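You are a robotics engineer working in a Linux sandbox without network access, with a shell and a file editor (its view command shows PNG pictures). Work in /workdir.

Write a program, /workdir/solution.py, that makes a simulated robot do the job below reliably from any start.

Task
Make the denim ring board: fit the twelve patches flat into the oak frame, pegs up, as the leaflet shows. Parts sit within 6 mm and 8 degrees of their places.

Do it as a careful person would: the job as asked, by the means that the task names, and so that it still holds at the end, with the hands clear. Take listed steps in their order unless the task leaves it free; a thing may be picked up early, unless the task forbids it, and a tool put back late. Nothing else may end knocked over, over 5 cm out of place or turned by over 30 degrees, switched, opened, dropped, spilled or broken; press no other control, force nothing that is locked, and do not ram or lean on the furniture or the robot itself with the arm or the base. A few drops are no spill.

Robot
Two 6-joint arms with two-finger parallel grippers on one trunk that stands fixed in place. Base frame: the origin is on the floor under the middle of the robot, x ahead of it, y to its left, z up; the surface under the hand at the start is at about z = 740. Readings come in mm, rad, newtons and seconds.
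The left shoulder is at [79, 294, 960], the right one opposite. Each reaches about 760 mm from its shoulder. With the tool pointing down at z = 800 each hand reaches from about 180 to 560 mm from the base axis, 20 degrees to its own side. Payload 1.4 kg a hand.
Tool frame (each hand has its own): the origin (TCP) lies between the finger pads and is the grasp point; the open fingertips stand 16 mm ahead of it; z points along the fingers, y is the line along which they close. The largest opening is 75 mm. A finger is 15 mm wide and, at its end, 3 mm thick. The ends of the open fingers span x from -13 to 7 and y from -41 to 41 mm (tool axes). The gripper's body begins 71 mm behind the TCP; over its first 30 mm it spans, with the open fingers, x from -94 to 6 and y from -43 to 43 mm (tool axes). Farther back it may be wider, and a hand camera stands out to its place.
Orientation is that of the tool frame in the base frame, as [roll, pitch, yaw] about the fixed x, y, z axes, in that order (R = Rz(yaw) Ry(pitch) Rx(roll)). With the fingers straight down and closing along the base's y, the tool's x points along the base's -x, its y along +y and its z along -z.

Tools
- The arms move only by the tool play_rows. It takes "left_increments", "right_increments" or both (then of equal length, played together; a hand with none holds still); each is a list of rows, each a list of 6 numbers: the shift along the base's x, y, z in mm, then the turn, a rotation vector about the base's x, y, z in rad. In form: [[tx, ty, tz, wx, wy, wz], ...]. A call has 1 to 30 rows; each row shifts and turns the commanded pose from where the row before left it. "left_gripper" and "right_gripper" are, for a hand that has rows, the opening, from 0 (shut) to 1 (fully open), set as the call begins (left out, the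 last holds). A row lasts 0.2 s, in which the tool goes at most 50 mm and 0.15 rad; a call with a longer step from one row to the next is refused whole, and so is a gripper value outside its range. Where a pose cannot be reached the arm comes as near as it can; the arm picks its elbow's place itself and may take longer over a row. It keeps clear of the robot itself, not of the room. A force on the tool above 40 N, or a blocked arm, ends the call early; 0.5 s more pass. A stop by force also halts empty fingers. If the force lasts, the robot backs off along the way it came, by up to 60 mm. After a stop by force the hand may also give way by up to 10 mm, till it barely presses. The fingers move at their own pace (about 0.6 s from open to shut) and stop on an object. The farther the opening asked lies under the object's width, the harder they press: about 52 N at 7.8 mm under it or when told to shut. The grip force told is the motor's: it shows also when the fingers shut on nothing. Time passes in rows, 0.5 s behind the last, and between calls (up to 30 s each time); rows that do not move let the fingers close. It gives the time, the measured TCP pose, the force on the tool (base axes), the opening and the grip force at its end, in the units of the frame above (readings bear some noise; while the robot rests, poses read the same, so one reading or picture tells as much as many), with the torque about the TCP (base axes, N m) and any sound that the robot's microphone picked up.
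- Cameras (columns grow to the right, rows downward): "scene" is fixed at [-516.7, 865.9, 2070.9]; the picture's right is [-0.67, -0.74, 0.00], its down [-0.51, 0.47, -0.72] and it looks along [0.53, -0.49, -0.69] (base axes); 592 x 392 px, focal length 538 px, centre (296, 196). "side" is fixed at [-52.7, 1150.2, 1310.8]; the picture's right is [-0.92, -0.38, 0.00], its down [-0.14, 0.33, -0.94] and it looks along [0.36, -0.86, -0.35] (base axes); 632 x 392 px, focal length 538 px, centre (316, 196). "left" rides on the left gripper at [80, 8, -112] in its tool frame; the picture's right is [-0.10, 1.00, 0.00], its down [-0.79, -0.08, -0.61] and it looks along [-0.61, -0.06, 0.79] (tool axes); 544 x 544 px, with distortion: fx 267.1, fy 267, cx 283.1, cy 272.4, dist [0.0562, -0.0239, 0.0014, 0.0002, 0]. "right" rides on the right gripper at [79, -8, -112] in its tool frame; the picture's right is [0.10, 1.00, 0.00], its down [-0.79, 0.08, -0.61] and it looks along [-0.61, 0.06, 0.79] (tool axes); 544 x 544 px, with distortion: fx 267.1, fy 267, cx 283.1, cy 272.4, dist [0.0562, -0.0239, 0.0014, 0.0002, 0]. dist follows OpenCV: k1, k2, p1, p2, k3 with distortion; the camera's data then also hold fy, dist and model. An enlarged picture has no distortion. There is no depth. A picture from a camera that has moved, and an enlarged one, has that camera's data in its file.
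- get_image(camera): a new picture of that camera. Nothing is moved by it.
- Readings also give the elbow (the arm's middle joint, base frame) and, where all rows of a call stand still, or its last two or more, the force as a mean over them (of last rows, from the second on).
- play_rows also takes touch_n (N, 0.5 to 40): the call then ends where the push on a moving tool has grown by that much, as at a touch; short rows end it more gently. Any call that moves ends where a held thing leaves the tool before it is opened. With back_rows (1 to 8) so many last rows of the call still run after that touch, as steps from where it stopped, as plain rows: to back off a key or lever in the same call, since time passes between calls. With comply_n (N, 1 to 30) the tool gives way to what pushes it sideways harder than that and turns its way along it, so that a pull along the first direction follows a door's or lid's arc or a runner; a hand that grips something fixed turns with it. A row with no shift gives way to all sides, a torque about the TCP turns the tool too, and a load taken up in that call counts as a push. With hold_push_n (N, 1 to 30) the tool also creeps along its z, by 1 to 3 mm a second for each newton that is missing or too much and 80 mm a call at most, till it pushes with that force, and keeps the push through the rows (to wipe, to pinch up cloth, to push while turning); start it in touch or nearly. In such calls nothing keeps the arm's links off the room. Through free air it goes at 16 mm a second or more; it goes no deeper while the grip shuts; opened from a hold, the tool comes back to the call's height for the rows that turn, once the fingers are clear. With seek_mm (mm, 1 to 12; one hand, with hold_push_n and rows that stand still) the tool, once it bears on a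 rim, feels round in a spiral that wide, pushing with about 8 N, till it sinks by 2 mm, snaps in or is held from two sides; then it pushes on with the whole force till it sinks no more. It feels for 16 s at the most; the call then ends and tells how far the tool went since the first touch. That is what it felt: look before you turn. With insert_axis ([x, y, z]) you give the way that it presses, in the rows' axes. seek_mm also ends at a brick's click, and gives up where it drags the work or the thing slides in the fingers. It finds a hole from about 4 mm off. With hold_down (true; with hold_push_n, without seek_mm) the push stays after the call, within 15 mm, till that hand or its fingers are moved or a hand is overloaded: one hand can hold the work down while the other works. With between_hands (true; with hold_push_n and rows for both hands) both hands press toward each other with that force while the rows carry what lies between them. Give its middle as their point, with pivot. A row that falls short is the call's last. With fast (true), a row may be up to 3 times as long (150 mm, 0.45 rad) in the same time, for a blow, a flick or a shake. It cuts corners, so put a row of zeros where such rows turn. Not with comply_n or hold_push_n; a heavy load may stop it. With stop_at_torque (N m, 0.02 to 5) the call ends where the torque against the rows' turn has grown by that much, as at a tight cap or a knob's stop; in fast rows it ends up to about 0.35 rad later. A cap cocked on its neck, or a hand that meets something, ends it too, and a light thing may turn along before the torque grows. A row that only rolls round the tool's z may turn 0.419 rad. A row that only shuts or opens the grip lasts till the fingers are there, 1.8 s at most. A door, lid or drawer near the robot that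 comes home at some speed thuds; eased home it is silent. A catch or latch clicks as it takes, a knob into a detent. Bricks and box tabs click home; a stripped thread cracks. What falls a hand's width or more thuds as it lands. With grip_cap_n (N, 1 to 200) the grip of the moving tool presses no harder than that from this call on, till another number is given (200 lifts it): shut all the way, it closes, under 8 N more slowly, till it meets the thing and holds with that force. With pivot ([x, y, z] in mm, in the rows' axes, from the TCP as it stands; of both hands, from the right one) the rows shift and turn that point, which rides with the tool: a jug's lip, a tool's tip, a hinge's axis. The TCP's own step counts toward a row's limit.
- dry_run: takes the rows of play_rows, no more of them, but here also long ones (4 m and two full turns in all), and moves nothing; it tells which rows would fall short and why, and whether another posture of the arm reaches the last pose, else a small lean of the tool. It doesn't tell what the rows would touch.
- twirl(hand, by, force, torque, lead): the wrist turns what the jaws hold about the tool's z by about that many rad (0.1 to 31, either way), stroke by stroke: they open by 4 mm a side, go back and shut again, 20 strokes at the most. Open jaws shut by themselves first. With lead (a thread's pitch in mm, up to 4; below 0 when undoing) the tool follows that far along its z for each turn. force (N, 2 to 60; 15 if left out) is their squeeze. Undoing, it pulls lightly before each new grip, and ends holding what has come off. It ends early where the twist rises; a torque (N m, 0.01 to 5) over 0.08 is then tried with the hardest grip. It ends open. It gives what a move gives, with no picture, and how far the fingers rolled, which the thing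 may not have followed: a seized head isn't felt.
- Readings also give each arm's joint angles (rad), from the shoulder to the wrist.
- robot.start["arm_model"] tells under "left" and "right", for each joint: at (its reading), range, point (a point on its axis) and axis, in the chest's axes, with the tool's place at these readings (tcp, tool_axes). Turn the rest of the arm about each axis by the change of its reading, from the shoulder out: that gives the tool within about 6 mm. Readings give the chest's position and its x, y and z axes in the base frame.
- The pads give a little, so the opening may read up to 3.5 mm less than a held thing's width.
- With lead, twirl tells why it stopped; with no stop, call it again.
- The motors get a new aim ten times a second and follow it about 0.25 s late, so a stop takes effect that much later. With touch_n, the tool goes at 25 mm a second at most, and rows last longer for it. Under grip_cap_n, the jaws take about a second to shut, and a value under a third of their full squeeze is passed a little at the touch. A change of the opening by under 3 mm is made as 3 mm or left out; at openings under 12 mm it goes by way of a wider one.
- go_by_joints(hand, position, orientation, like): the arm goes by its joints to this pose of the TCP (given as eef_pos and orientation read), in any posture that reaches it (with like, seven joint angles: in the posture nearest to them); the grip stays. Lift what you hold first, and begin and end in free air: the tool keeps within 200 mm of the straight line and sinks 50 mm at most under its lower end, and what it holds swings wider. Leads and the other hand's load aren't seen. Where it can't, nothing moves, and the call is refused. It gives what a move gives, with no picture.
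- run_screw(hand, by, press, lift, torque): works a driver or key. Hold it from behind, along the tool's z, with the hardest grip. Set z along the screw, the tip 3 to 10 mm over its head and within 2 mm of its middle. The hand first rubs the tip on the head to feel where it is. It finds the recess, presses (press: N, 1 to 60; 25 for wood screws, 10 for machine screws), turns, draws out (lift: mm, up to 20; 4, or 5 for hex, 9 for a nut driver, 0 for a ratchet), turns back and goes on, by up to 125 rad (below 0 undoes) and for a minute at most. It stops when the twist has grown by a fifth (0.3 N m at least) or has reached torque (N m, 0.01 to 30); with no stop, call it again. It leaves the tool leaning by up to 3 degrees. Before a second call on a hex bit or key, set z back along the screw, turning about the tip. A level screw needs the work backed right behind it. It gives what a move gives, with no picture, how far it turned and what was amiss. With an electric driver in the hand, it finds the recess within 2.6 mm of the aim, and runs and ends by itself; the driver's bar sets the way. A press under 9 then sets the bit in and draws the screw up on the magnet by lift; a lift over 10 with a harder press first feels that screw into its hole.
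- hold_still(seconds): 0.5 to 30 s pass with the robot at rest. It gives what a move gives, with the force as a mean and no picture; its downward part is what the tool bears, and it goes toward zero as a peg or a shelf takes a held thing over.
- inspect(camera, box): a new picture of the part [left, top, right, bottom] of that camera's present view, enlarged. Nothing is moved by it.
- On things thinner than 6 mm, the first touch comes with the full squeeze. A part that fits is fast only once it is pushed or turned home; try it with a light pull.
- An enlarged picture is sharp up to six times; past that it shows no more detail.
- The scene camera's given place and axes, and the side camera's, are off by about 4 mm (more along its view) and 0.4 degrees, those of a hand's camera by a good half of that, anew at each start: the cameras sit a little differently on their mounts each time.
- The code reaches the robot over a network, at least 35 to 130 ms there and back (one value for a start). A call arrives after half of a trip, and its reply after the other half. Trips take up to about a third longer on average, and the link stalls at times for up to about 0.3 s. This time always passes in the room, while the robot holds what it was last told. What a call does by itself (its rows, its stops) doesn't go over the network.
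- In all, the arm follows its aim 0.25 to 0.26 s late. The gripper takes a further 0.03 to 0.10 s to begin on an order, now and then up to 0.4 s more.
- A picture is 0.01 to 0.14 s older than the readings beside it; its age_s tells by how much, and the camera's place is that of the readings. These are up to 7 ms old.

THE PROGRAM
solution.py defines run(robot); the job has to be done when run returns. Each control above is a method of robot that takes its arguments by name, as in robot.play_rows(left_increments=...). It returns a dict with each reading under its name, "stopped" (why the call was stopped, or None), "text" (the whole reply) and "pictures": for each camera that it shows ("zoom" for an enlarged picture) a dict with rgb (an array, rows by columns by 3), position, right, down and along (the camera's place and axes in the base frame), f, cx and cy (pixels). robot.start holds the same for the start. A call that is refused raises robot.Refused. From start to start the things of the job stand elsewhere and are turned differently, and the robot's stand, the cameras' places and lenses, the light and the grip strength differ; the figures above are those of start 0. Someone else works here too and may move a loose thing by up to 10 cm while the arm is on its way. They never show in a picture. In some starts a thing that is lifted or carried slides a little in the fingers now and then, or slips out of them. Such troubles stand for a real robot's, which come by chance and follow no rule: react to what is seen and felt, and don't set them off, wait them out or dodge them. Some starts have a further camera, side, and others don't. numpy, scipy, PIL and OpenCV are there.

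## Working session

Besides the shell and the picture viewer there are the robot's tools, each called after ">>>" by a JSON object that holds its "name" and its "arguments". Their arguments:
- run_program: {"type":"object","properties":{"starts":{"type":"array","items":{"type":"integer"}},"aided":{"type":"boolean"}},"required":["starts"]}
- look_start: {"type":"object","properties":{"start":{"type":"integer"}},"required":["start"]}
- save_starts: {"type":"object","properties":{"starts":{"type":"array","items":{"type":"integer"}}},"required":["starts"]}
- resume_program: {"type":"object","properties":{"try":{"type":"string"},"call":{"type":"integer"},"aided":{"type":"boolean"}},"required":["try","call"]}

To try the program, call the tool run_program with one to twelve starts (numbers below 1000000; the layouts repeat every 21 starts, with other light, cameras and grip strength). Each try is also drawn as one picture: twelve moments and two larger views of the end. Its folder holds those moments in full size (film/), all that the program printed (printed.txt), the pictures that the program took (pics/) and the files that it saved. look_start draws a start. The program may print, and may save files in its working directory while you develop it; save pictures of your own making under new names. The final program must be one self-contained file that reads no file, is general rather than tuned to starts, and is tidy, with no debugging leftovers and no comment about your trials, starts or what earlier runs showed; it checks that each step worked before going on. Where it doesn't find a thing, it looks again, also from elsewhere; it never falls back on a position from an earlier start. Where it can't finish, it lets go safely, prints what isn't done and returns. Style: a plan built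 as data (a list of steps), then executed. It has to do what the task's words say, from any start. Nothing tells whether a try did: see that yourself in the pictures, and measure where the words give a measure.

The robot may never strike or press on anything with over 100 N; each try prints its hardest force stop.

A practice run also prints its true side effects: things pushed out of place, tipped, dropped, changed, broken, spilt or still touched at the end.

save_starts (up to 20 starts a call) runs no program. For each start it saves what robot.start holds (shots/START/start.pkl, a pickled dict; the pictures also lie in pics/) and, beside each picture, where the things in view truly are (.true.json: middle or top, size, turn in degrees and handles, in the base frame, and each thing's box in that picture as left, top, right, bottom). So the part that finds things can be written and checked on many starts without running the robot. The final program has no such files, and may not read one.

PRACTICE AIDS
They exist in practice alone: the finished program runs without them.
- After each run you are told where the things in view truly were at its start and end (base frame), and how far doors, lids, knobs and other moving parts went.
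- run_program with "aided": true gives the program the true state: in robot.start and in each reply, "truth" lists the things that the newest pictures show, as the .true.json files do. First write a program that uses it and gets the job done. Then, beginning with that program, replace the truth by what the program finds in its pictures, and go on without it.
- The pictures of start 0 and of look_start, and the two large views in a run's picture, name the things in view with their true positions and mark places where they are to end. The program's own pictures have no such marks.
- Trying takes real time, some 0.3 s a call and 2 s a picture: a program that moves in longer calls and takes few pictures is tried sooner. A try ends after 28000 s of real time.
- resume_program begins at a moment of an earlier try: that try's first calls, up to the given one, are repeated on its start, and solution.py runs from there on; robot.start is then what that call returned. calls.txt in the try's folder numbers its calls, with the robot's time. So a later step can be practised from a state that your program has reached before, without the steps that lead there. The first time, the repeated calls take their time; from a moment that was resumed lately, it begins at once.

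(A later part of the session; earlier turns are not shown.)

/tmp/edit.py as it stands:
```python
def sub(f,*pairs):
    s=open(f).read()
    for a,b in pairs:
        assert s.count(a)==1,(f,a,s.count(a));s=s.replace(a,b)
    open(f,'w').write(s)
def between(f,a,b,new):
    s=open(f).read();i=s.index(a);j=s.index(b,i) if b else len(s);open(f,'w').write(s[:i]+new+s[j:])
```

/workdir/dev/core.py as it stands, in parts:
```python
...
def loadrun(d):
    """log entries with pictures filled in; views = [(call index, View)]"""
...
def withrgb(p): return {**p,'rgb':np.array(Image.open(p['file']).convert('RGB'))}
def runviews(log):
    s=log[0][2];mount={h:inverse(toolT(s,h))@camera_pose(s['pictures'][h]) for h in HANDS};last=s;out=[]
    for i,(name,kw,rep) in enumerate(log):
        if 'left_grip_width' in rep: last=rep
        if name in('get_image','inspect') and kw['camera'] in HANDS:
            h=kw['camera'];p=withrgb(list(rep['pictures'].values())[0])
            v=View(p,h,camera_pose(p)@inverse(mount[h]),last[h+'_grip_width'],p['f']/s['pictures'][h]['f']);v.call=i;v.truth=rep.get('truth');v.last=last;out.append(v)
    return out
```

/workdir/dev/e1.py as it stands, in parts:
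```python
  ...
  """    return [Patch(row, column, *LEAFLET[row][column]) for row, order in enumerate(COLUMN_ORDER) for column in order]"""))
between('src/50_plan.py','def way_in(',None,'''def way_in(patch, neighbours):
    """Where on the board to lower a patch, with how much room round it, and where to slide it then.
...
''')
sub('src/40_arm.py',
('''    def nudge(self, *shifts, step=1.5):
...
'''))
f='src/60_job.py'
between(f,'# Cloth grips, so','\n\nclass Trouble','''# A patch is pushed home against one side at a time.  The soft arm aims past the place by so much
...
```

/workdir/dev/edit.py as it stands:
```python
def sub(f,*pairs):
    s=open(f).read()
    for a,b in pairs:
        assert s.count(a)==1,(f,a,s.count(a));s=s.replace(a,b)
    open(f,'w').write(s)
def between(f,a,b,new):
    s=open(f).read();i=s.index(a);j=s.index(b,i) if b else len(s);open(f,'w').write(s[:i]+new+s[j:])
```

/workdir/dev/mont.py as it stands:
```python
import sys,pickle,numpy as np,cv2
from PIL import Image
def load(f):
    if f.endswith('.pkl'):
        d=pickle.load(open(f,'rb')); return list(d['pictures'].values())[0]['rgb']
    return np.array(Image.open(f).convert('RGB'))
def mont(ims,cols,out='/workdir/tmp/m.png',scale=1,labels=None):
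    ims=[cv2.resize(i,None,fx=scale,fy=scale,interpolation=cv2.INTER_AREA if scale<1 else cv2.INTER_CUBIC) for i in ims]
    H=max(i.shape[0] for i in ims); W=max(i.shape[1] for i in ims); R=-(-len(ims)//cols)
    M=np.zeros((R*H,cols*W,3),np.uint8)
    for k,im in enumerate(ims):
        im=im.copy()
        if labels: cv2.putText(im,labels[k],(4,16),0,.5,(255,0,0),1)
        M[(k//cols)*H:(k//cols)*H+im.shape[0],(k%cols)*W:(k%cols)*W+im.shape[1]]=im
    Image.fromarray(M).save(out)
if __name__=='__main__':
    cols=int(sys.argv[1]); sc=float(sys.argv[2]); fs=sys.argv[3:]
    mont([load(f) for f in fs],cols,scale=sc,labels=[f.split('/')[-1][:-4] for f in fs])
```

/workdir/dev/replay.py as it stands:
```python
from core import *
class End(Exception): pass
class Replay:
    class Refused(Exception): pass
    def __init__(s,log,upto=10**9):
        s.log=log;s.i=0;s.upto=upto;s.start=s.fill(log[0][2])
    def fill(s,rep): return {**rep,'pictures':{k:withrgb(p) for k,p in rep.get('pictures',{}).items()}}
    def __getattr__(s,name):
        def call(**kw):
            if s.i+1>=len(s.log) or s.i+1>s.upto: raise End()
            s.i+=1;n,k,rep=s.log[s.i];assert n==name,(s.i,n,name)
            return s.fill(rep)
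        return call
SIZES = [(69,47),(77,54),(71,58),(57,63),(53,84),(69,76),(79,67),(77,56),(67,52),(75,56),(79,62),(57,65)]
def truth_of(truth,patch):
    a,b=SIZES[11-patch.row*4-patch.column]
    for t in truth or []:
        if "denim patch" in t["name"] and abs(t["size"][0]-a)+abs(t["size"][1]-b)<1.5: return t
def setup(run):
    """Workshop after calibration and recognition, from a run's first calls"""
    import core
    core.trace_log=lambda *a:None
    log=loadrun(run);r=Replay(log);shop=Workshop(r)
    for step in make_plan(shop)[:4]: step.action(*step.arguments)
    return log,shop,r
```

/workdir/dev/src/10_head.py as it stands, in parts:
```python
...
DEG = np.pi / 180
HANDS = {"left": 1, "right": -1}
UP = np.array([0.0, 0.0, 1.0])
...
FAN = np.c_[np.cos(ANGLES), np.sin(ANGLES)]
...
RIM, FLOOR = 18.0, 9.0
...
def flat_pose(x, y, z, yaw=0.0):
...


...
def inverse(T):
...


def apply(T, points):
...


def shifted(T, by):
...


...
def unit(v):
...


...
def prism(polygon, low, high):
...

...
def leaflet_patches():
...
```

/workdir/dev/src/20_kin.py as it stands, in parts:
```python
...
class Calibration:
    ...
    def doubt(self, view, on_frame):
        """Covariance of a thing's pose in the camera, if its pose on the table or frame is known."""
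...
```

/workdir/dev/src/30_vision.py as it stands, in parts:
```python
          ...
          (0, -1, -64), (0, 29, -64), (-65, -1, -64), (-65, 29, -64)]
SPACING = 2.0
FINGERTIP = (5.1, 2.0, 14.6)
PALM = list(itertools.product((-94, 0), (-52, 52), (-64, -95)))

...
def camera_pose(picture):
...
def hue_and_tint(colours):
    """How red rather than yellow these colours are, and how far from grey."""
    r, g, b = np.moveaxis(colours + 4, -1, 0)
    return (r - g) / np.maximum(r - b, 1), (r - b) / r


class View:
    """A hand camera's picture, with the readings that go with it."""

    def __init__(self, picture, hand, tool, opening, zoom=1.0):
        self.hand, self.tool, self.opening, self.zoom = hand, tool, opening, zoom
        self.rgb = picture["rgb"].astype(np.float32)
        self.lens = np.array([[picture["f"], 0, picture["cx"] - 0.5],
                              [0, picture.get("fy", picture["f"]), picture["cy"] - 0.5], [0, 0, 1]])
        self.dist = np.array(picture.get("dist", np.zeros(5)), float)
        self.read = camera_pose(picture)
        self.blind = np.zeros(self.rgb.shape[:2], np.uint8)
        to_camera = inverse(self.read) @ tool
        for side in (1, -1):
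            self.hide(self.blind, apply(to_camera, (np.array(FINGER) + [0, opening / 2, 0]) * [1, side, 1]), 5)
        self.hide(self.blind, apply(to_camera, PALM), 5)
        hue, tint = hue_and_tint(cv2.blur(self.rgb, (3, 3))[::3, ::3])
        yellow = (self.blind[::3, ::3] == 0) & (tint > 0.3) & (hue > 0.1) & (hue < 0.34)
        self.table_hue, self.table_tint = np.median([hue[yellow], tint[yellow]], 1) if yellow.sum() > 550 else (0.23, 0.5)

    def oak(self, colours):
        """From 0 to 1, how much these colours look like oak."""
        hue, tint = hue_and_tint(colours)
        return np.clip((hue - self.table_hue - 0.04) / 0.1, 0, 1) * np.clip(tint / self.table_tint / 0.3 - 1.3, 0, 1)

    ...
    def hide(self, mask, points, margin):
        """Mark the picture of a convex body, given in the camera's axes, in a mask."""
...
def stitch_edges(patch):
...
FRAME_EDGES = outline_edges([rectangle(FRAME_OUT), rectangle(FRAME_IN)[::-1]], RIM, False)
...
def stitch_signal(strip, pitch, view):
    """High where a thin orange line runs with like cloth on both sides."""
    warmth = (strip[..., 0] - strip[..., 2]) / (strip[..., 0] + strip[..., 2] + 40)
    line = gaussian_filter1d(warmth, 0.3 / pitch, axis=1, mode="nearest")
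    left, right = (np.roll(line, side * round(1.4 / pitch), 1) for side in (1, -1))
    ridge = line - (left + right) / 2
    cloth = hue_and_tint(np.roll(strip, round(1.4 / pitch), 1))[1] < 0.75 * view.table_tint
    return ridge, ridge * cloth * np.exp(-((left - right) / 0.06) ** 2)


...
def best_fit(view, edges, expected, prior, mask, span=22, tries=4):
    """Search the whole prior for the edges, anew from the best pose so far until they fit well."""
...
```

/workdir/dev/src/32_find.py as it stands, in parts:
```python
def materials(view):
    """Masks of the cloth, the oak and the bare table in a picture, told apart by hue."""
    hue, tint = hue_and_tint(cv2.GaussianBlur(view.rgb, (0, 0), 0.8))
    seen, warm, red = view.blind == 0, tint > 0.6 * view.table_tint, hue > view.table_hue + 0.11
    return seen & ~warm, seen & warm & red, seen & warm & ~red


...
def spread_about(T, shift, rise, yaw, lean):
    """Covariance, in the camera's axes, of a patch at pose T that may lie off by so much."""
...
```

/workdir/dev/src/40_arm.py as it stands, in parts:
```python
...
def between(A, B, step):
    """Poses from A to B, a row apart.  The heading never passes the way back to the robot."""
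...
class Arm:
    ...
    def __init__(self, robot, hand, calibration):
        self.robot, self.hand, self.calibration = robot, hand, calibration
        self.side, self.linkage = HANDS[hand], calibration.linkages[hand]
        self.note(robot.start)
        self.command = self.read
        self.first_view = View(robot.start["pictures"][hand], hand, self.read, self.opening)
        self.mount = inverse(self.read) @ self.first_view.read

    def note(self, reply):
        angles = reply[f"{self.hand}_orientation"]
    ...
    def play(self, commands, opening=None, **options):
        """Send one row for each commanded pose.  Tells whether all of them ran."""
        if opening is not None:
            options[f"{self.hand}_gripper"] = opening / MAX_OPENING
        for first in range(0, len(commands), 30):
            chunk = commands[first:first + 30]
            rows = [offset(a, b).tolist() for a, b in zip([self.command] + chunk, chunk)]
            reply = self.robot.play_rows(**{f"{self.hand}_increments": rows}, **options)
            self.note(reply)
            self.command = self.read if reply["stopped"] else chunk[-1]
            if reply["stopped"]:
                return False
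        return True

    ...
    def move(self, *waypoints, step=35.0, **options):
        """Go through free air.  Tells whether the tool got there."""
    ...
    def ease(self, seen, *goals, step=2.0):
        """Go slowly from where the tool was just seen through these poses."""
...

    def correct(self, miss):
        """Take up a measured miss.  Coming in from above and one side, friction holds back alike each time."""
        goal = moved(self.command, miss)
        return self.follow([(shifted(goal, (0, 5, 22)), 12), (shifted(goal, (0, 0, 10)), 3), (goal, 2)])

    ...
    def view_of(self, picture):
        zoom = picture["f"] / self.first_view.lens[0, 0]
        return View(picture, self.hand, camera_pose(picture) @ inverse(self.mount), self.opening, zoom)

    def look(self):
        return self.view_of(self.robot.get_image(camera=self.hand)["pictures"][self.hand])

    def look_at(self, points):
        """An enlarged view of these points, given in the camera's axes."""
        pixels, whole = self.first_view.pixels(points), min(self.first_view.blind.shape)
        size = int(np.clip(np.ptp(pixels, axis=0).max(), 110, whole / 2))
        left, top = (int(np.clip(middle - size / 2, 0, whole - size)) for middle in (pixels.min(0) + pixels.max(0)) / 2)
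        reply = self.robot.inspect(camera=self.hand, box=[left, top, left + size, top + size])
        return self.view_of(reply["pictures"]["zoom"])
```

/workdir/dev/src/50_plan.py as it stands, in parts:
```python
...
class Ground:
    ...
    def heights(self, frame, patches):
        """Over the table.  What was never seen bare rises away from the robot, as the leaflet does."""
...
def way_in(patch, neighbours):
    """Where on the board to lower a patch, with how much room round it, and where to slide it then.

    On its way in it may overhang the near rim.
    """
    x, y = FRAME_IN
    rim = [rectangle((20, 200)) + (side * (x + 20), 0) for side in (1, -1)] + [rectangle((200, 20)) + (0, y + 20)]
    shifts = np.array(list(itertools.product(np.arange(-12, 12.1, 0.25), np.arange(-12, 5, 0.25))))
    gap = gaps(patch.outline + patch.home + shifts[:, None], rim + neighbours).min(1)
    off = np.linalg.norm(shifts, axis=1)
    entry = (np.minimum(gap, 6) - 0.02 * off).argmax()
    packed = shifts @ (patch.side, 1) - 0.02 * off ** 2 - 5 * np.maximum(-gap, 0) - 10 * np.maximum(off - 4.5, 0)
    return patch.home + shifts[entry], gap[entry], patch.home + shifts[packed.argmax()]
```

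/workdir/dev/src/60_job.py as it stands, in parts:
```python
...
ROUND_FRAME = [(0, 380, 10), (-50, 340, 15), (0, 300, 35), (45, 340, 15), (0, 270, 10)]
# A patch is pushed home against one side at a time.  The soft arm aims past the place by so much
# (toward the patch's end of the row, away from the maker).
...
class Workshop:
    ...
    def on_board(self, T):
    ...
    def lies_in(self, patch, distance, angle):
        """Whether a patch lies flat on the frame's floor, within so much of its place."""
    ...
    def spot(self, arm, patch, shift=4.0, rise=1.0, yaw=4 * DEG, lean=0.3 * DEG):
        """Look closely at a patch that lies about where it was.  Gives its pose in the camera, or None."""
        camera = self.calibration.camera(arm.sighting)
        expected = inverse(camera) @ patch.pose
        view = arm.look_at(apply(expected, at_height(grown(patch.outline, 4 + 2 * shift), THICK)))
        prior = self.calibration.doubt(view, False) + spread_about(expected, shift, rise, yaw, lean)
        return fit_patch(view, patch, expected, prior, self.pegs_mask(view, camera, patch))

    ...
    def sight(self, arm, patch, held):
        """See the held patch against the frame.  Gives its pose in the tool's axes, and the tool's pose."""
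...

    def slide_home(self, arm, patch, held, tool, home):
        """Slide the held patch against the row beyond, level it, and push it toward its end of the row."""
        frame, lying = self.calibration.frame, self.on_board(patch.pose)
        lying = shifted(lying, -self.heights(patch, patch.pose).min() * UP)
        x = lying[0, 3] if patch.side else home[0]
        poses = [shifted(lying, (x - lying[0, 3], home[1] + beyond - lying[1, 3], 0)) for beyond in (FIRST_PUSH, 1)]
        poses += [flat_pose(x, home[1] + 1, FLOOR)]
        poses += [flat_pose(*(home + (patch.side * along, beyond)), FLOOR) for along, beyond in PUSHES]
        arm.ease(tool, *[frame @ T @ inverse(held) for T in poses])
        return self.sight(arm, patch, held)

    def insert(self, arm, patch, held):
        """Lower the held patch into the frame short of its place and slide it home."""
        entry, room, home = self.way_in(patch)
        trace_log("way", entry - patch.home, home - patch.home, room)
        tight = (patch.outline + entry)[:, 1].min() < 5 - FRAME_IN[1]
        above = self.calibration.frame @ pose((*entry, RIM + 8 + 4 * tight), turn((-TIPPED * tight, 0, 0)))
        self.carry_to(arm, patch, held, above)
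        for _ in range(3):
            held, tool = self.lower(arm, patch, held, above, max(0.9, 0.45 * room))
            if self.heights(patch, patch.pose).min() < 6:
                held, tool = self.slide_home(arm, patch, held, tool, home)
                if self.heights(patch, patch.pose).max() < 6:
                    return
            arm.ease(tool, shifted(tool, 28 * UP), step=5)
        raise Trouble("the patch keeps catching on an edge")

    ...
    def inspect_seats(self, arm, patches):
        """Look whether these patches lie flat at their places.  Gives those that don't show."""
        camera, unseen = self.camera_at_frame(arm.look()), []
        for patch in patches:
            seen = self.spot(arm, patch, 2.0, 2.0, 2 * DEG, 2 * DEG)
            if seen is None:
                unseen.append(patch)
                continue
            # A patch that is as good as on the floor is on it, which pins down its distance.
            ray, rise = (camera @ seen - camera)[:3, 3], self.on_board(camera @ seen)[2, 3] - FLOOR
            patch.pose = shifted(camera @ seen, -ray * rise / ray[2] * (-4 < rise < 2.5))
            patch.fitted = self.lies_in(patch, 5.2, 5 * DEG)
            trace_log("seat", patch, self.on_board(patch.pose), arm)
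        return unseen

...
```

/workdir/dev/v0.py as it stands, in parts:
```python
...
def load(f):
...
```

```bash
cd /workdir/dev && cat > e2.py <<'E'
from edit import *
sub('src/50_plan.py',("np.arange(-12, 5, 0.25)","np.arange(-22, 5, 0.25)"))
sub('src/40_arm.py',
("""        self.command = self.read
        self.first""","""        self.command, self.still = self.read, True
        self.first"""),
("""            self.note(reply)
            self.command = self.read if""","""            self.note(reply)
            self.still = False
            self.command = self.read if"""),
('''    def look(self):
        return''','''    def rest(self):
        """The soft arm swings on for a moment after a move."""
        if not self.still:
            self.play([self.command] * 2)
            self.still = True

    def look(self):
        self.rest()
        return'''),
('''in the camera's axes."""
        pixels, whole''','''in the camera's axes."""
        self.rest()
        pixels, whole'''),
('''    def correct(self''','''    def leeway(self, direction):
        """How far to aim past a wall to press on it lightly.  The arm gives most across its own plane."""
        across = unit(np.cross(UP, self.read[:3, 3] - self.linkage.base))
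        return 5 * direction + 13 * (direction @ across) * across

    def correct(self'''))
f='src/60_job.py'
between(f,'# A patch is pushed home','TIPPED','''# A patch is pushed home against one side at a time: how hard toward its end of the row, and away from the maker.
PUSHES = [(1, 0), (0.4, 1), (0.2, 0.2)]
''')
between(f,'    def slide_home(','    def insert(','''    def slide_home(self, arm, patch, held, tool, home):
        """Slide the held patch against the row beyond, level it, and push it toward its end of the row."""
        frame = self.calibration.frame
        for _ in range(2):
            lying = self.on_board(patch.pose)
            x = lying[0, 3] if patch.side else home[0]
            lying = shifted(lying, (x - lying[0, 3], home[1] - lying[1, 3], -self.heights(patch, patch.pose).min()))
            stages = [(lying, (0, 1)), (lying, (0, 0.2)), (flat_pose(x, home[1], FLOOR), (0, 0.2))]
            stages += [(flat_pose(*home, FLOOR), push) for push in PUSHES]
            arm.ease(tool, *[shifted(frame @ T @ inverse(held), arm.leeway(frame[:3, :3] @ (patch.side * along, beyond, 0)))
                             for T, (along, beyond) in stages], step=2.5)
            held, tool = self.sight(arm, patch, held)
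            if np.linalg.norm(self.on_board(patch.pose)[:2, 3] - home) < 3 or self.heights(patch, patch.pose).max() > 6:
                break
        return held, tool

''')
sub(f,("self.lies_in(patch, 5.2,","self.lies_in(patch, 5.5,"),
("""        camera = self.calibration.camera(arm.sighting)
        expected = inverse(camera) @ patch.pose""","""        arm.rest()
        camera = self.calibration.camera(arm.sighting)
        expected = inverse(camera) @ patch.pose"""))
E
python3 e2.py && ./build.sh hook.py
```

```text
1522 ../solution.py
```

>>> {"name": "run_program", "arguments": {"starts": [10,14,1,3], "aided": true}}

```text
start 10: the program ran to its end; ended at 666 s after 543 calls; force stops 0; side effects: none; picture: runs/014_start10/film.png
truly, at the start (base frame, mm): dark denim patch middle [308.0, -75.0, 758.0], turned 128.0 degrees; pale denim patch middle [667.0, 45.0, 758.0], turned 71.0 degrees; grey denim patch middle [651.0, -337.0, 758.0], turned -97.0 degrees; cream denim patch middle [261.0, 377.0, 758.0], turned -14.0 degrees; grey denim patch middle [593.0, 347.0, 758.0], turned -129.0 degrees; cream denim patch middle [286.0, -377.0, 758.0], turned 164.0 degrees; dark denim patch middle [308.0, 38.0, 758.0], turned 73.0 degrees; pale denim patch middle [406.0, -265.0, 758.0], turned -84.0 degrees; pale denim patch middle [535.0, -417.0, 758.0], turned 130.0 degrees; dark denim patch middle [454.0, 419.0, 758.0], turned -65.0 degrees; cream denim patch middle [542.0, -191.0, 758.0], turned 106.0 degrees; grey denim patch middle [730.0, 402.0, 758.0], turned -95.0 degrees; oak frame middle [510.0, 30.0, 749.0], turned -90.0 degrees; red square mop pad middle [480.0, 645.0, 753.0], turned -100.0 degrees; red square mop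 pad middle [555.0, 642.0, 753.0], turned -76.0 degrees
truly, at the end (base frame, mm): dark denim patch middle [450.0, 112.0, 767.0], turned -90.0 degrees; pale denim patch middle [453.0, 55.0, 767.0], turned -90.0 degrees; grey denim patch middle [456.0, -9.0, 767.0], turned -90.0 degrees; cream denim patch middle [458.0, -58.0, 767.0], turned -90.0 degrees; grey denim patch middle [511.0, 120.0, 767.0], turned -90.0 degrees; cream denim patch middle [510.0, 75.0, 767.0], turned -90.0 degrees; dark denim patch middle [512.0, 15.0, 767.0], turned -90.0 degrees; pale denim patch middle [511.0, -47.0, 767.0], turned -90.0 degrees; pale denim patch middle [573.0, 113.0, 767.0], turned -90.0 degrees; dark denim patch middle [572.0, 58.0, 767.0], turned -90.0 degrees; cream denim patch middle [568.0, -7.0, 767.0], turned -90.0 degrees; grey denim patch middle [567.0, -58.0, 767.0], turned -90.0 degrees; red square mop pad middle [480.0, 645.0, 753.0], turned -100.0 degrees; red square mop pad middle [555.0, 642.0, 753.0], turned -76.0 degrees; teal square mop pad middle [477.0, 720.0, 753.0], turned -82.0 degrees
All twelve patches lie flat at their places.
calls 543 cpu 31

start 14: the program ran to its end; ended at 471 s after 396 calls; force stops 0; side effects: none; picture: runs/014_start14/film.png
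truly, at the start (base frame, mm): dark denim patch middle [310.0, -392.0, 758.0], turned 74.0 degrees; pale denim patch middle [587.0, 265.0, 758.0], turned -164.0 degrees; grey denim patch middle [435.0, -368.0, 758.0], turned 54.0 degrees; cream denim patch middle [669.0, 6.0, 758.0], turned 30.0 degrees; grey denim patch middle [650.0, 383.0, 758.0], turned 121.0 degrees; cream denim patch middle [547.0, -402.0, 758.0], turned -105.0 degrees; dark denim patch middle [484.0, 143.0, 758.0], turned 118.0 degrees; pale denim patch middle [315.0, -241.0, 758.0], turned 38.0 degrees; pale denim patch middle [692.0, -376.0, 758.0], turned 65.0 degrees; dark denim patch middle [467.0, 259.0, 758.0], turned -100.0 degrees; cream denim patch middle [552.0, -294.0, 758.0], turned 162.0 degrees; grey denim patch middle [409.0, 363.0, 758.0], turned -149.0 degrees; oak frame middle [510.0, -70.0, 749.0], turned -90.0 degrees
truly, at the end (base frame, mm): dark denim patch middle [310.0, -392.0, 758.0], turned 74.0 degrees; pale denim patch middle [587.0, 265.0, 758.0], turned -164.0 degrees; grey denim patch middle [435.0, -368.0, 758.0], turned 54.0 degrees; cream denim patch middle [669.0, 6.0, 758.0], turned 30.0 degrees; grey denim patch middle [650.0, 383.0, 758.0], turned 121.0 degrees; cream denim patch middle [547.0, -402.0, 758.0], turned -105.0 degrees; dark denim patch middle [484.0, 143.0, 758.0], turned 118.0 degrees; pale denim patch middle [315.0, -241.0, 758.0], turned 38.0 degrees; pale denim patch middle [573.0, 13.0, 767.0], turned -90.0 degrees; dark denim patch middle [571.0, -45.0, 767.0], turned -91.0 degrees; cream denim patch middle [548.0, -105.0, 767.0], turned -90.0 degrees; grey denim patch middle [567.0, -157.0, 767.0], turned -90.0 degrees;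 red square mop pad middle [480.0, 545.0, 753.0], turned -100.0 degrees; teal square mop pad middle [477.0, 620.0, 753.0], turned -82.0 degrees; red square mop pad middle [555.0, 542.0, 753.0], turned -76.0 degrees; teal square mop pad middle [553.0, 618.0, 753.0], turned -85.0 degrees
228 trouble cream patch 2 of row 1 the patch doesn't show in the hand
248 trouble cream patch 2 of row 1 the patch doesn't show in the hand
268 trouble cream patch 2 of row 1 the patch doesn't show in the hand
288 trouble cream patch 2 of row 1 the patch doesn't show in the hand
308 trouble cream patch 2 of row 1 the patch doesn't show in the hand
328 trouble cream patch 2 of row 1 the patch doesn't show in the hand
395 trouble cream patch 2 of row 1 the cream patch 2 of row 1 is not to be seen
Could not fit the cream patch 2 of row 1: the cream patch 2 of row 1 is not to be seen.
Not done: fit the cream patch 2 of row 1; check row 1; fit the pale patch 1 of row 2; fit the grey patch 4 of row 2; fit the dark patch 2 of row 2; fit the cream patch 3 of row 2; check row 2; fit the cream patch 1 of row 3; fit the dark patch 4 of row 3; fit the pale patch 3 of row 3; fit the grey patch 2 of row 3; check row 3
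calls 396 cpu 17

start 1: the program ran to its end; ended at 643 s after 531 calls; force stops 0; side effects: none; picture: runs/014_start1/film.png
truly, at the start (base frame, mm): dark denim patch middle [544.0, -309.0, 758.0], turned 47.0 degrees; pale denim patch middle [659.0, 107.0, 758.0], turned -146.0 degrees; grey denim patch middle [579.0, -421.0, 758.0], turned -59.0 degrees; cream denim patch middle [445.0, 82.0, 758.0], turned 147.0 degrees; grey denim patch middle [752.0, 239.0, 758.0], turned 126.0 degrees; cream denim patch middle [473.0, -477.0, 758.0], turned -70.0 degrees; dark denim patch middle [551.0, 145.0, 758.0], turned -78.0 degrees; pale denim patch middle [310.0, -401.0, 758.0], turned 26.0 degrees; pale denim patch middle [427.0, -346.0, 758.0], turned 160.0 degrees; dark denim patch middle [548.0, 278.0, 758.0], turned 46.0 degrees; cream denim patch middle [720.0, -449.0, 758.0], turned 20.0 degrees; grey denim patch middle [332.0, 101.0, 758.0], turned 96.0 degrees; red square mop pad middle [480.0, 495.0, 753.0], turned -100.0 degrees; oak frame middle [510.0, -120.0, 749.0], turned -90.0 degrees; red square mop pad middle [555.0, 492.0, 753.0], turned -76.0 degrees
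truly, at the end (base frame, mm): dark denim patch middle [450.0, -38.0, 767.0], turned -90.0 degrees; pale denim patch middle [453.0, -95.0, 767.0], turned -91.0 degrees; grey denim patch middle [455.0, -158.0, 767.0], turned -90.0 degrees; cream denim patch middle [457.0, -208.0, 767.0], turned -90.0 degrees; grey denim patch middle [511.0, -30.0, 767.0], turned -90.0 degrees; cream denim patch middle [510.0, -75.0, 767.0], turned -91.0 degrees; dark denim patch middle [512.0, -138.0, 767.0], turned -90.0 degrees; pale denim patch middle [511.0, -198.0, 767.0], turned -90.0 degrees; pale denim patch middle [573.0, -37.0, 767.0], turned -90.0 degrees; dark denim patch middle [572.0, -93.0, 767.0], turned -90.0 degrees; cream denim patch middle [568.0, -157.0, 767.0], turned -90.0 degrees; grey denim patch middle [567.0, -208.0, 767.0], turned -90.0 degrees; red square mop pad middle [480.0, 495.0, 753.0], turned -100.0 degrees; teal square mop pad middle [477.0, 570.0, 753.0], turned -82.0 degrees; red square mop pad middle [555.0, 492.0, 753.0], turned -76.0 degrees; teal square mop pad middle [553.0, 568.0, 753.0], turned -85.0 degrees
All twelve patches lie flat at their places.
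calls 531 cpu 26

start 3: the program ran to its end; ended at 661 s after 549 calls; force stops 0; side effects: none; picture: runs/014_start3/film.png
truly, at the start (base frame, mm): dark denim patch middle [292.0, -216.0, 758.0], turned 57.0 degrees; pale denim patch middle [661.0, 140.0, 758.0], turned -131.0 degrees; grey denim patch middle [464.0, -390.0, 758.0], turned 138.0 degrees; cream denim patch middle [382.0, 155.0, 758.0], turned -111.0 degrees; grey denim patch middle [646.0, 237.0, 758.0], turned -83.0 degrees; cream denim patch middle [336.0, -512.0, 758.0], turned 173.0 degrees; dark denim patch middle [542.0, 128.0, 758.0], turned 18.0 degrees; pale denim patch middle [722.0, -366.0, 758.0], turned 59.0 degrees; pale denim patch middle [570.0, -339.0, 758.0], turned 45.0 degrees; dark denim patch middle [507.0, 244.0, 758.0], turned -151.0 degrees; cream denim patch middle [428.0, -283.0, 758.0], turned 173.0 degrees; grey denim patch middle [573.0, 348.0, 758.0], turned -8.0 degrees; red square mop pad middle [480.0, 545.0, 753.0], turned -100.0 degrees; teal square mop pad middle [477.0, 620.0, 753.0], turned -82.0 degrees; red square mop pad middle [555.0, 542.0, 753.0], turned -76.0 degrees; teal square mop pad middle [553.0, 618.0, 753.0], turned -85.0 degrees
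truly, at the end (base frame, mm): dark denim patch middle [450.0, 11.0, 767.0], turned -90.0 degrees; pale denim patch middle [454.0, -47.0, 767.0], turned -91.0 degrees; grey denim patch middle [455.0, -110.0, 767.0], turned -90.0 degrees; cream denim patch middle [458.0, -158.0, 767.0], turned -90.0 degrees; grey denim patch middle [511.0, 20.0, 767.0], turned -90.0 degrees; cream denim patch middle [511.0, -26.0, 767.0], turned -90.0 degrees; dark denim patch middle [512.0, -88.0, 767.0], turned -90.0 degrees; pale denim patch middle [511.0, -148.0, 767.0], turned -90.0 degrees; pale denim patch middle [573.0, 11.0, 767.0], turned -90.0 degrees; dark denim patch middle [572.0, -45.0, 767.0], turned -90.0 degrees; cream denim patch middle [569.0, -108.0, 767.0], turned -90.0 degrees; grey denim patch middle [567.0, -158.0, 767.0], turned -90.0 degrees; red square mop pad middle [480.0, 545.0, 753.0], turned -100.0 degrees; teal square mop pad middle [477.0, 620.0, 753.0], turned -82.0 degrees; red square mop pad middle [555.0, 542.0, 753.0], turned -76.0 degrees; teal square mop pad middle [553.0, 618.0, 753.0], turned -85.0 degrees
All twelve patches lie flat at their places.
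calls 549 cpu 31
```

```bash
cd /workdir/dev && cat > score.py <<'E'
from replay import *
import sys,collections
for run in sys.argv[1:]:
    run=run.rstrip('/').split('/')[-1]
    log=pickle.load(open('/workdir/runs/'+run+'/log.pk','rb'));P=sorted(leaflet_patches(),key=lambda p:(p.row,p.column))
    L=[l.split() for l in open(f'/workdir/runs/{run}/trace.txt')]
    cnt=collections.Counter(l[1] for l in L);print(run,dict(cnt))
    fr=[x for n,k,r in log for x in r.get("truth") or [] if x["name"]=="oak frame"]
    if not fr: continue
    F=flat_pose(*fr[0]['centre'],fr[0]['yaw']*DEG);s=''
    for p in P:
        t=[t for t in (truth_of(r.get('truth'),p) for n,k,r in log) if t][-1]
        q=apply(inverse(F),t['centre'])[:2]-p.home-(p.outline.min(0)+p.outline.max(0))/2
        s+='(%.0f,%.0f)'%tuple(q)+('!' if np.linalg.norm(q)>5.5 or t['tilt']>2 or t['centre'][2]>768 else '')+' '
    print('  ',s)
E
python3 score.py ../runs/014*; grep -v "sight\|at peg" ../runs/014_start14/trace.txt | cut -c1-140 | sed -n 7,50p
cat > pic.py <<'E'
from core import *
import sys
log=loadrun(sys.argv[1]);cols=int(sys.argv[2]);sc=float(sys.argv[3]);ims=[];lab=[]
for c in map(int,sys.argv[4:]):
    for p in log[c][2].get('pictures',{}).values(): ims.append(withrgb(p)['rgb']);lab.append(str(c))
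mont(ims,cols,scale=sc,labels=lab)
E
```

```text
014_start1 {'shift': 2, 'frame': 8, 'carry': 15, 'at': 14, 'way': 12, 'sight': 57, 'seat': 36, 'fit': 1}
   (-0,2) (1,1) (-1,2) (0,1) (-0,3) (2,3) (-2,3) (-0,3) (-0,3) (-0,4) (-2,4) (0,4) 
014_start10 {'shift': 2, 'frame': 5, 'carry': 14, 'at': 14, 'way': 12, 'sight': 59, 'seat': 36, 'fit': 3}
   (-0,2) (1,1) (-2,2) (0,1) (-1,3) (-1,3) (-2,3) (-0,3) (-0,4) (1,5) (-2,4) (0,4) 
014_start14 {'shift': 2, 'frame': 6, 'carry': 12, 'at': 11, 'way': 9, 'sight': 29, 'seat': 3, 'fit': 13, 'trouble': 7}
   (-1,2) (-1,-19)! (1,1) (0,1) (93,-193)! (-229,-25)! (375,40)! (-363,142)! (-164,215)! (260,-16)! (-312,138)! (404,-136)! 
014_start3 {'shift': 2, 'frame': 4, 'carry': 16, 'at': 15, 'way': 12, 'sight': 58, 'seat': 36, 'fit': 1}
   (-0,2) (2,2) (1,2) (2,1) (-0,3) (2,3) (-1,4) (-0,3) (-0,4) (2,4) (0,5) (1,4) 
70 frame share 0.00 n 0
70 frame share 0.00 n 0
70 carry grey #0 cost 1.9 left hd -30 tilt 15 from [416.1 351.2 739.7 -150.0] to [360.0 140.0]
88 carry grey #0 cost 0.4 right hd 25 tilt 20 from [360.2 139.7 739.7 -110.1] to frame
96 way [-5.5 -5.0][0.8 1.2][6.2]
118 seat #0 [-0.8 0.8 0.0][-0.2 0.2 0.5] TRUE[-1.0 0.8 9.0 46.0 1.0 0.0]
118 carry pale #3 cost 6.7 right hd -15 tilt 40 from [696.4 -382.3 739.7 65.0] to [280.0 -60.0]
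130 carry pale #3 cost 2.1 left hd -105 tilt 35 from [281.5 -59.9 739.7 175.1] to frame
138 way [5.5 -5.0][-0.8 1.2][6.2]
168 seat #3 [-0.4 1.3 0.0][0.4 -0.2 -0.3] TRUE[0.0 1.2 9.0 46.0 0.0 0.0]
168 carry dark #2 cost 2.9 left hd -35 tilt 40 from [483.9 256.3 739.7 -100.0] to frame
175 way [6.5 -5.0][-1.8 1.2][6.1]
201 seat #2 [1.9 0.9 0.0][-0.1 -0.1 -0.8] TRUE[1.3 1.0 9.0 46.0 -1.0 0.0]
201 carry cream #1 cost 1.0 right hd -60 tilt 20 from [558.2 -294.4 739.7 160.0] to frame
208 way [0.5 -21.8][0.5 -0.8][6.0]
228 fit share 0.30 n 20
228 fit share 0.30 n 20
228 trouble cream patch 2 of row 1 the patch doesn't show in the hand
230 carry cream #1 cost 0.2 right hd 20 tilt 20 from [552.7 -109.9 750.5 -91.0] to frame
236 way [0.5 -21.8][0.5 -0.8][6.0]
248 fit share 0.40 n 28
248 fit share 0.40 n 28
248 trouble cream patch 2 of row 1 the patch doesn't show in the hand
250 carry cream #1 cost 0.2 right hd 20 tilt 20 from [555.3 -106.8 750.7 -90.9] to frame
256 way [0.5 -21.8][0.5 -0.8][6.0]
268 fit share 0.42 n 29
268 fit share 0.42 n 29
268 trouble cream patch 2 of row 1 the patch doesn't show in the hand
270 carry cream #1 cost 0.2 right hd 20 tilt 20 from [554.5 -108.2 750.1 -90.9] to frame
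276 way [0.5 -21.8][0.5 -0.8][6.0]
288 fit share 0.40 n 28
288 fit share 0.40 n 28
288 trouble cream patch 2 of row 1 the patch doesn't show in the hand
290 carry cream #1 cost 0.2 right hd 20 tilt 20 from [553.7 -108.6 750.2 -91.0] to frame
296 way [0.5 -21.8][0.5 -0.8][6.0]
308 fit share 0.40 n 27
308 fit share 0.40 n 27
308 trouble cream patch 2 of row 1 the patch doesn't show in the hand
310 carry cream #1 cost 0.2 right hd 20 tilt 20 from [554.0 -108.7 749.9 -91.1] to frame
316 way [0.5 -21.8][0.5 -0.8][6.0]
328 fit share 0.40 n 28
328 fit share 0.40 n 28
328 trouble cream patch 2 of row 1 the patch doesn't show in the hand
330 carry cream #1 cost 0.2 right hd 20 tilt 20 from [555.0 -108.1 750.3 -90.8] to frame
```

```bash
cd /workdir/dev && python3 pic.py 014_start14 3 0.9 223 228 232 244 248 332; grep -n "^2[0-4][0-9] sight\|^33[0-9]\|^34[0-9]" ../runs/014_start14/trace.txt | cut -c1-130
```

```text
43:213 sight #1 [4.1 -19.6 51.3][-0.0 -0.3 -0.8] TRUE[3.7 -18.8 59.0 97.0 -1.0 0.0]
44:217 sight #1 [-3.6 -21.4 20.3][-0.1 0.2 0.9] TRUE[-4.3 -20.8 29.0 66.0 1.0 0.0]
45:221 sight #1 [-1.9 -23.2 16.3][-0.2 0.3 0.4] TRUE[-2.3 -22.8 25.0 62.0 0.0 0.0]
46:225 sight #1 [1.5 -22.4 14.9][-0.1 0.2 0.0] TRUE[0.7 -22.8 24.0 61.0 0.0 0.0]
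53:241 sight #1 [1.0 -22.7 43.5][-0.9 -0.2 -0.0] TRUE[0.7 -21.8 51.0 89.0 0.0 1.0]
54:245 sight #1 [-1.6 -20.2 27.1][1.0 0.5 0.1] TRUE[-2.3 -19.8 34.0 73.0 0.0 1.0]
90:330 carry cream #1 cost 0.2 right hd 20 tilt 20 from [555.0 -108.1 750.3 -90.8] to frame
91:333 fit share 0.49 n 42
```

View /workdir/tmp/m.png

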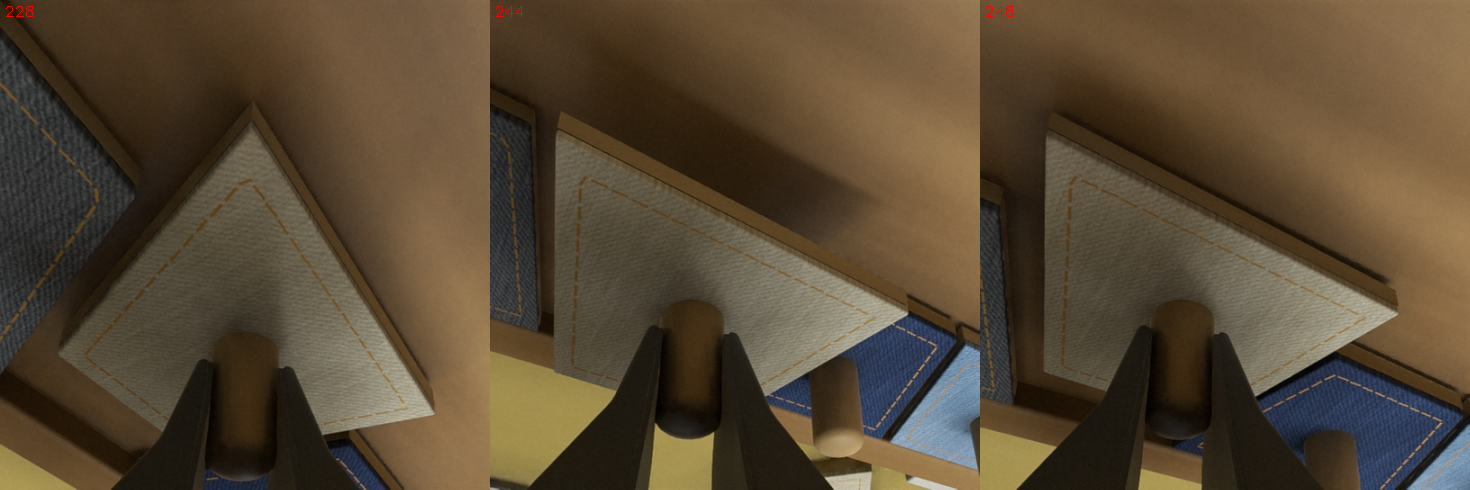

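```bash
cd /workdir/dev && cat > t26.py <<'E'
from core import *
import sys
for run in sys.argv[1:]:
    V=runviews(loadrun(run))
    for h in HANDS:
        for z in (0,1):
            a=np.array([(v.table_hue,v.table_tint) for v in V if v.hand==h and (v.zoom>1.1)==z])
            print(run,h,z,len(a),np.percentile(a[:,0],[0,10,50,90,100]),np.percentile(a[:,1],[0,10,50,90,100]),np.median(a[:6],0))
    for v in V:
        if v.call in (228,248) and '14' in run[4:]: print(v.table_hue,v.table_tint,hue_and_tint(v.rgb[300:320,200:220].mean((0,1))))
E
python3 t26.py 014_start14 014_start3 013_start9
```

```text
014_start14 left 0 30 [0.21 0.22 0.23 0.25 0.26] [0.45 0.46 0.47 0.52 0.53] [0.22 0.47]
014_start14 left 1 16 [0.22 0.22 0.23 0.24 0.24] [0.48 0.49 0.51 0.52 0.53] [0.23 0.51]
014_start14 right 0 43 [0.21 0.22 0.23 0.26 0.27] [0.46 0.47 0.51 0.53 0.54] [0.24 0.51]
014_start14 right 1 34 [0.22 0.23 0.23 0.31 0.32] [0.32 0.32 0.5  0.52 0.59] [0.26 0.52]
0.31277546 0.31536388 (np.float32(0.31704664), np.float32(0.2718674))
0.3139535 0.32596684 (np.float32(0.35508716), np.float32(0.30377918))
014_start3 left 0 38 [0.21 0.22 0.25 0.26 0.26] [0.46 0.46 0.48 0.53 0.53] [0.22 0.47]
014_start3 left 1 33 [0.21 0.23 0.24 0.27 0.28] [0.44 0.46 0.5  0.52 0.53] [0.24 0.52]
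014_start3 right 0 59 [0.27 0.28 0.29 0.31 0.31] [0.47 0.48 0.52 0.56 0.56] [0.3  0.54]
014_start3 right 1 77 [0.23 0.23 0.3  0.32 0.33] [0.49 0.49 0.53 0.56 0.59] [0.29 0.54]
013_start9 left 0 60 [0.26 0.27 0.28 0.29 0.3 ] [0.48 0.48 0.51 0.54 0.55] [0.27 0.5 ]
013_start9 left 1 76 [0.23 0.23 0.27 0.29 0.31] [0.47 0.48 0.51 0.53 0.54] [0.28 0.52]
013_start9 right 0 64 [0.19 0.19 0.21 0.24 0.25] [0.42 0.42 0.44 0.5  0.52] [0.23 0.49]
013_start9 right 1 77 [0.18 0.18 0.2  0.25 0.3 ] [0.39 0.41 0.45 0.51 0.61] [0.28 0.52]
```

```bash
cd /workdir/dev && cat > e3.py <<'E'
from edit import *
sub('src/30_vision.py',
('''and how far from grey."""''','''and how warm."""'''),
("np.maximum(r - b, 1), (r - b) / r","np.maximum(r - b, 1), np.log(r / b)"),
("def __init__(self, picture, hand, tool, opening, zoom=1.0):","def __init__(self, picture, hand, tool, opening, zoom=1.0, table_colour=None):"),
("""        yellow = (self.blind[::3, ::3] == 0) & (tint > 0.3) & (hue > 0.1) & (hue < 0.34)
        self.table_hue, self.table_tint = np.median([hue[yellow], tint[yellow]], 1) if yellow.sum() > 550 else (0.23, 0.5)
""","""        (self.table_hue, self.table_tint), scope = (TABLE_COLOUR, 2.5) if table_colour is None else (table_colour, 1)
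        yellow = (self.blind[::3, ::3] == 0) & (np.hypot((hue - self.table_hue) / 0.06, (tint - self.table_tint) / 0.18) < scope)
        if yellow.sum() > 800:
            self.table_hue, self.table_tint = np.median([hue[yellow], tint[yellow]], 1)
"""),
("np.clip(tint / self.table_tint / 0.3 - 1.3, 0, 1)","np.clip((tint - self.table_tint + 0.42) / 0.17, 0, 1)"),
("[1] < 0.75 * view.table_tint","[1] < view.table_tint - 0.17"),
("tint > 0.6 * view.table_tint,","tint > view.table_tint - 0.29,"),
("SPACING = 2.0\n","SPACING = 2.0\nTABLE_COLOUR = (0.24, 0.7)\n"))
sub('src/40_arm.py',
("""        self.mount = inverse(self.read) @ self.first_view.read
""","""        self.mount = inverse(self.read) @ self.first_view.read
        self.table_colours = []
"""),
("""        return View(picture, self.hand, camera_pose(picture) @ inverse(self.mount), self.opening, zoom)
""","""        colour = np.median(self.table_colours, 0) if len(self.table_colours) > 5 else None
        view = View(picture, self.hand, camera_pose(picture) @ inverse(self.mount), self.opening, zoom, colour)
        if colour is None:
            self.table_colours.append((view.table_hue, view.table_tint))
        return view
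"""))
sub('core.py',("last=s;out=[]","last=s;out=[];C={h:[] for h in HANDS}"),
("p['f']/s['pictures'][h]['f']);","p['f']/s['pictures'][h]['f'],np.median(C[h][:6],0) if len(C[h])>5 else None);C[h].append((v.table_hue,v.table_tint));"))
E
python3 e3.py && cat > t27.py <<'E'
from replay import *
import core,sys,time
R=[]
for run in sys.argv[2:]:
    run=run.split('/')[-1]
    log,shop,r=setup(run);cal=shop.calibration;PP={p.row*4+p.column:p for p in shop.patches}
    V={v.call:v for v in runviews(log)}
    L=[l.split() for l in open(f'/workdir/runs/{run}/trace.txt')]
    fr=[x for n,k,r in log for x in r.get("truth") or [] if x["name"]=="oak frame"][0];F=flat_pose(*fr['centre'][:2],740,fr['yaw']*DEG);fits={}
    for l in L:
        c=int(l[0])
        if l[1] not in('sight','seat'): continue
        k=int(l[2][1:]);p=PP[k]
        z,v=(V[c-1],V[c]) if l[1]=='sight' else (V[c],V[max(i for i in V if i<c and V[i].zoom<1.1)])
        cam=cal.camera(v);t=truth_of(z.truth,p)
        if t is None or t['tilt']>1: continue
        TB=inverse(F)@flat_pose(*t['centre'][:2],np.mean(t['foot_top_z'])-18.6,t['yaw']*DEG)@flat_pose(*-(p.outline.min(0)+p.outline.max(0))/2,0)
        if l[1]=='seat': TB[2,3]=9
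        exp=inverse(cam)@cal.frame@TB;prior=spread_about(exp,4,4,4*DEG,3*DEG)
        mask=v.blind.copy();zm=z.blind.copy()
        for t in v.truth:
            if 'denim' in t['name']:
                B=apply(inverse(cam)@cal.frame@inverse(F)@flat_pose(*t['centre'][:2],t['foot_top_z'][0],0),prism(11*FAN[::9],9,37));v.hide(mask,B,3);z.hide(zm,B,1)
        fz=best_fit(z,stitch_edges(p),exp,prior,zm);S=fz.pose
        if TB[2,3]>13:v.hide(mask,apply(S,prism(p.outline,0,9)),3)
        if v.call not in fits: fits[v.call]=best_fit(v,FRAME_EDGES,inverse(cam)@cal.frame,3*cal.doubt(v,True),mask)
        f=fits[v.call];B=inverse(f.pose)@S
        C=inverse(f.pose)[:3,3];ray=unit(B[:3,3]-C);e=(B-TB)[:3,3];d=np.linalg.norm(B[:3,3]-C)
        R.append((int(run.split('start')[1]),c,k,l[1]=='seat',v.hand=='left',fz.share,f.share,*e,e@ray,d,100*(e@ray)/d,np.linalg.norm(e-(e@ray)*ray)))
R=np.array(R,float);np.save(sys.argv[1],R)
print('shares',np.percentile(R[:,5],[0,2,10,50]),np.percentile(R[:,6],[0,2,10,50]))
for k in range(12):
    for s in (0,1):
        a=R[(R[:,2]==k)&(R[:,3]==s)]
        if len(a): print(k,'seat ' if s else 'sight',len(a),a[:,7:10].mean(0),'scale%% %.2f +- %.2f'%(np.median(a[:,12]),a[:,12].std()),'perp %.1f'%a[:,13].mean(),end=' | ')
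    print()
for st in np.unique(R[:,0]): print(st,[np.median(R[(R[:,0]==st)&(R[:,4]==h),12]).round(2) for h in(0,1)])
print('all',R[:,7:10].mean(0),R[:,7:10].std(0))
E
python3 t27.py /workdir/tmp/r1.npy ../runs/014*
```

```text
Traceback (most recent call last):
  File "/workdir/dev/e3.py", line 2, in <module>
    sub('src/30_vision.py',
    ~~~^^^^^^^^^^^^^^^^^^^^
  File "/workdir/dev/edit.py", line 4, in sub
    assert s.count(a)==1,(f,a,s.count(a));s=s.replace(a,b)
           ^^^^^^^^^^^^^
AssertionError: ('src/30_vision.py', 'tint > 0.6 * view.table_tint,', 0)
python3.13: can't open file '/workdir/dev/t27.py': [Errno 2] No such file or directory
```

```bash
cd /workdir/dev && grep -n "table_tint" src/*.py
```

```text
src/30_vision.py:43:        self.table_hue, self.table_tint = np.median([hue[yellow], tint[yellow]], 1) if yellow.sum() > 550 else (0.23, 0.5)
src/30_vision.py:48:        return np.clip((hue - self.table_hue - 0.04) / 0.1, 0, 1) * np.clip(tint / self.table_tint / 0.3 - 1.3, 0, 1)
src/30_vision.py:130:    cloth = hue_and_tint(np.roll(strip, round(1.4 / pitch), 1))[1] < 0.75 * view.table_tint
src/32_find.py:6:    seen, warm, red = view.blind == 0, tint > 0.6 * view.table_tint, hue > view.table_hue + 0.11
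```

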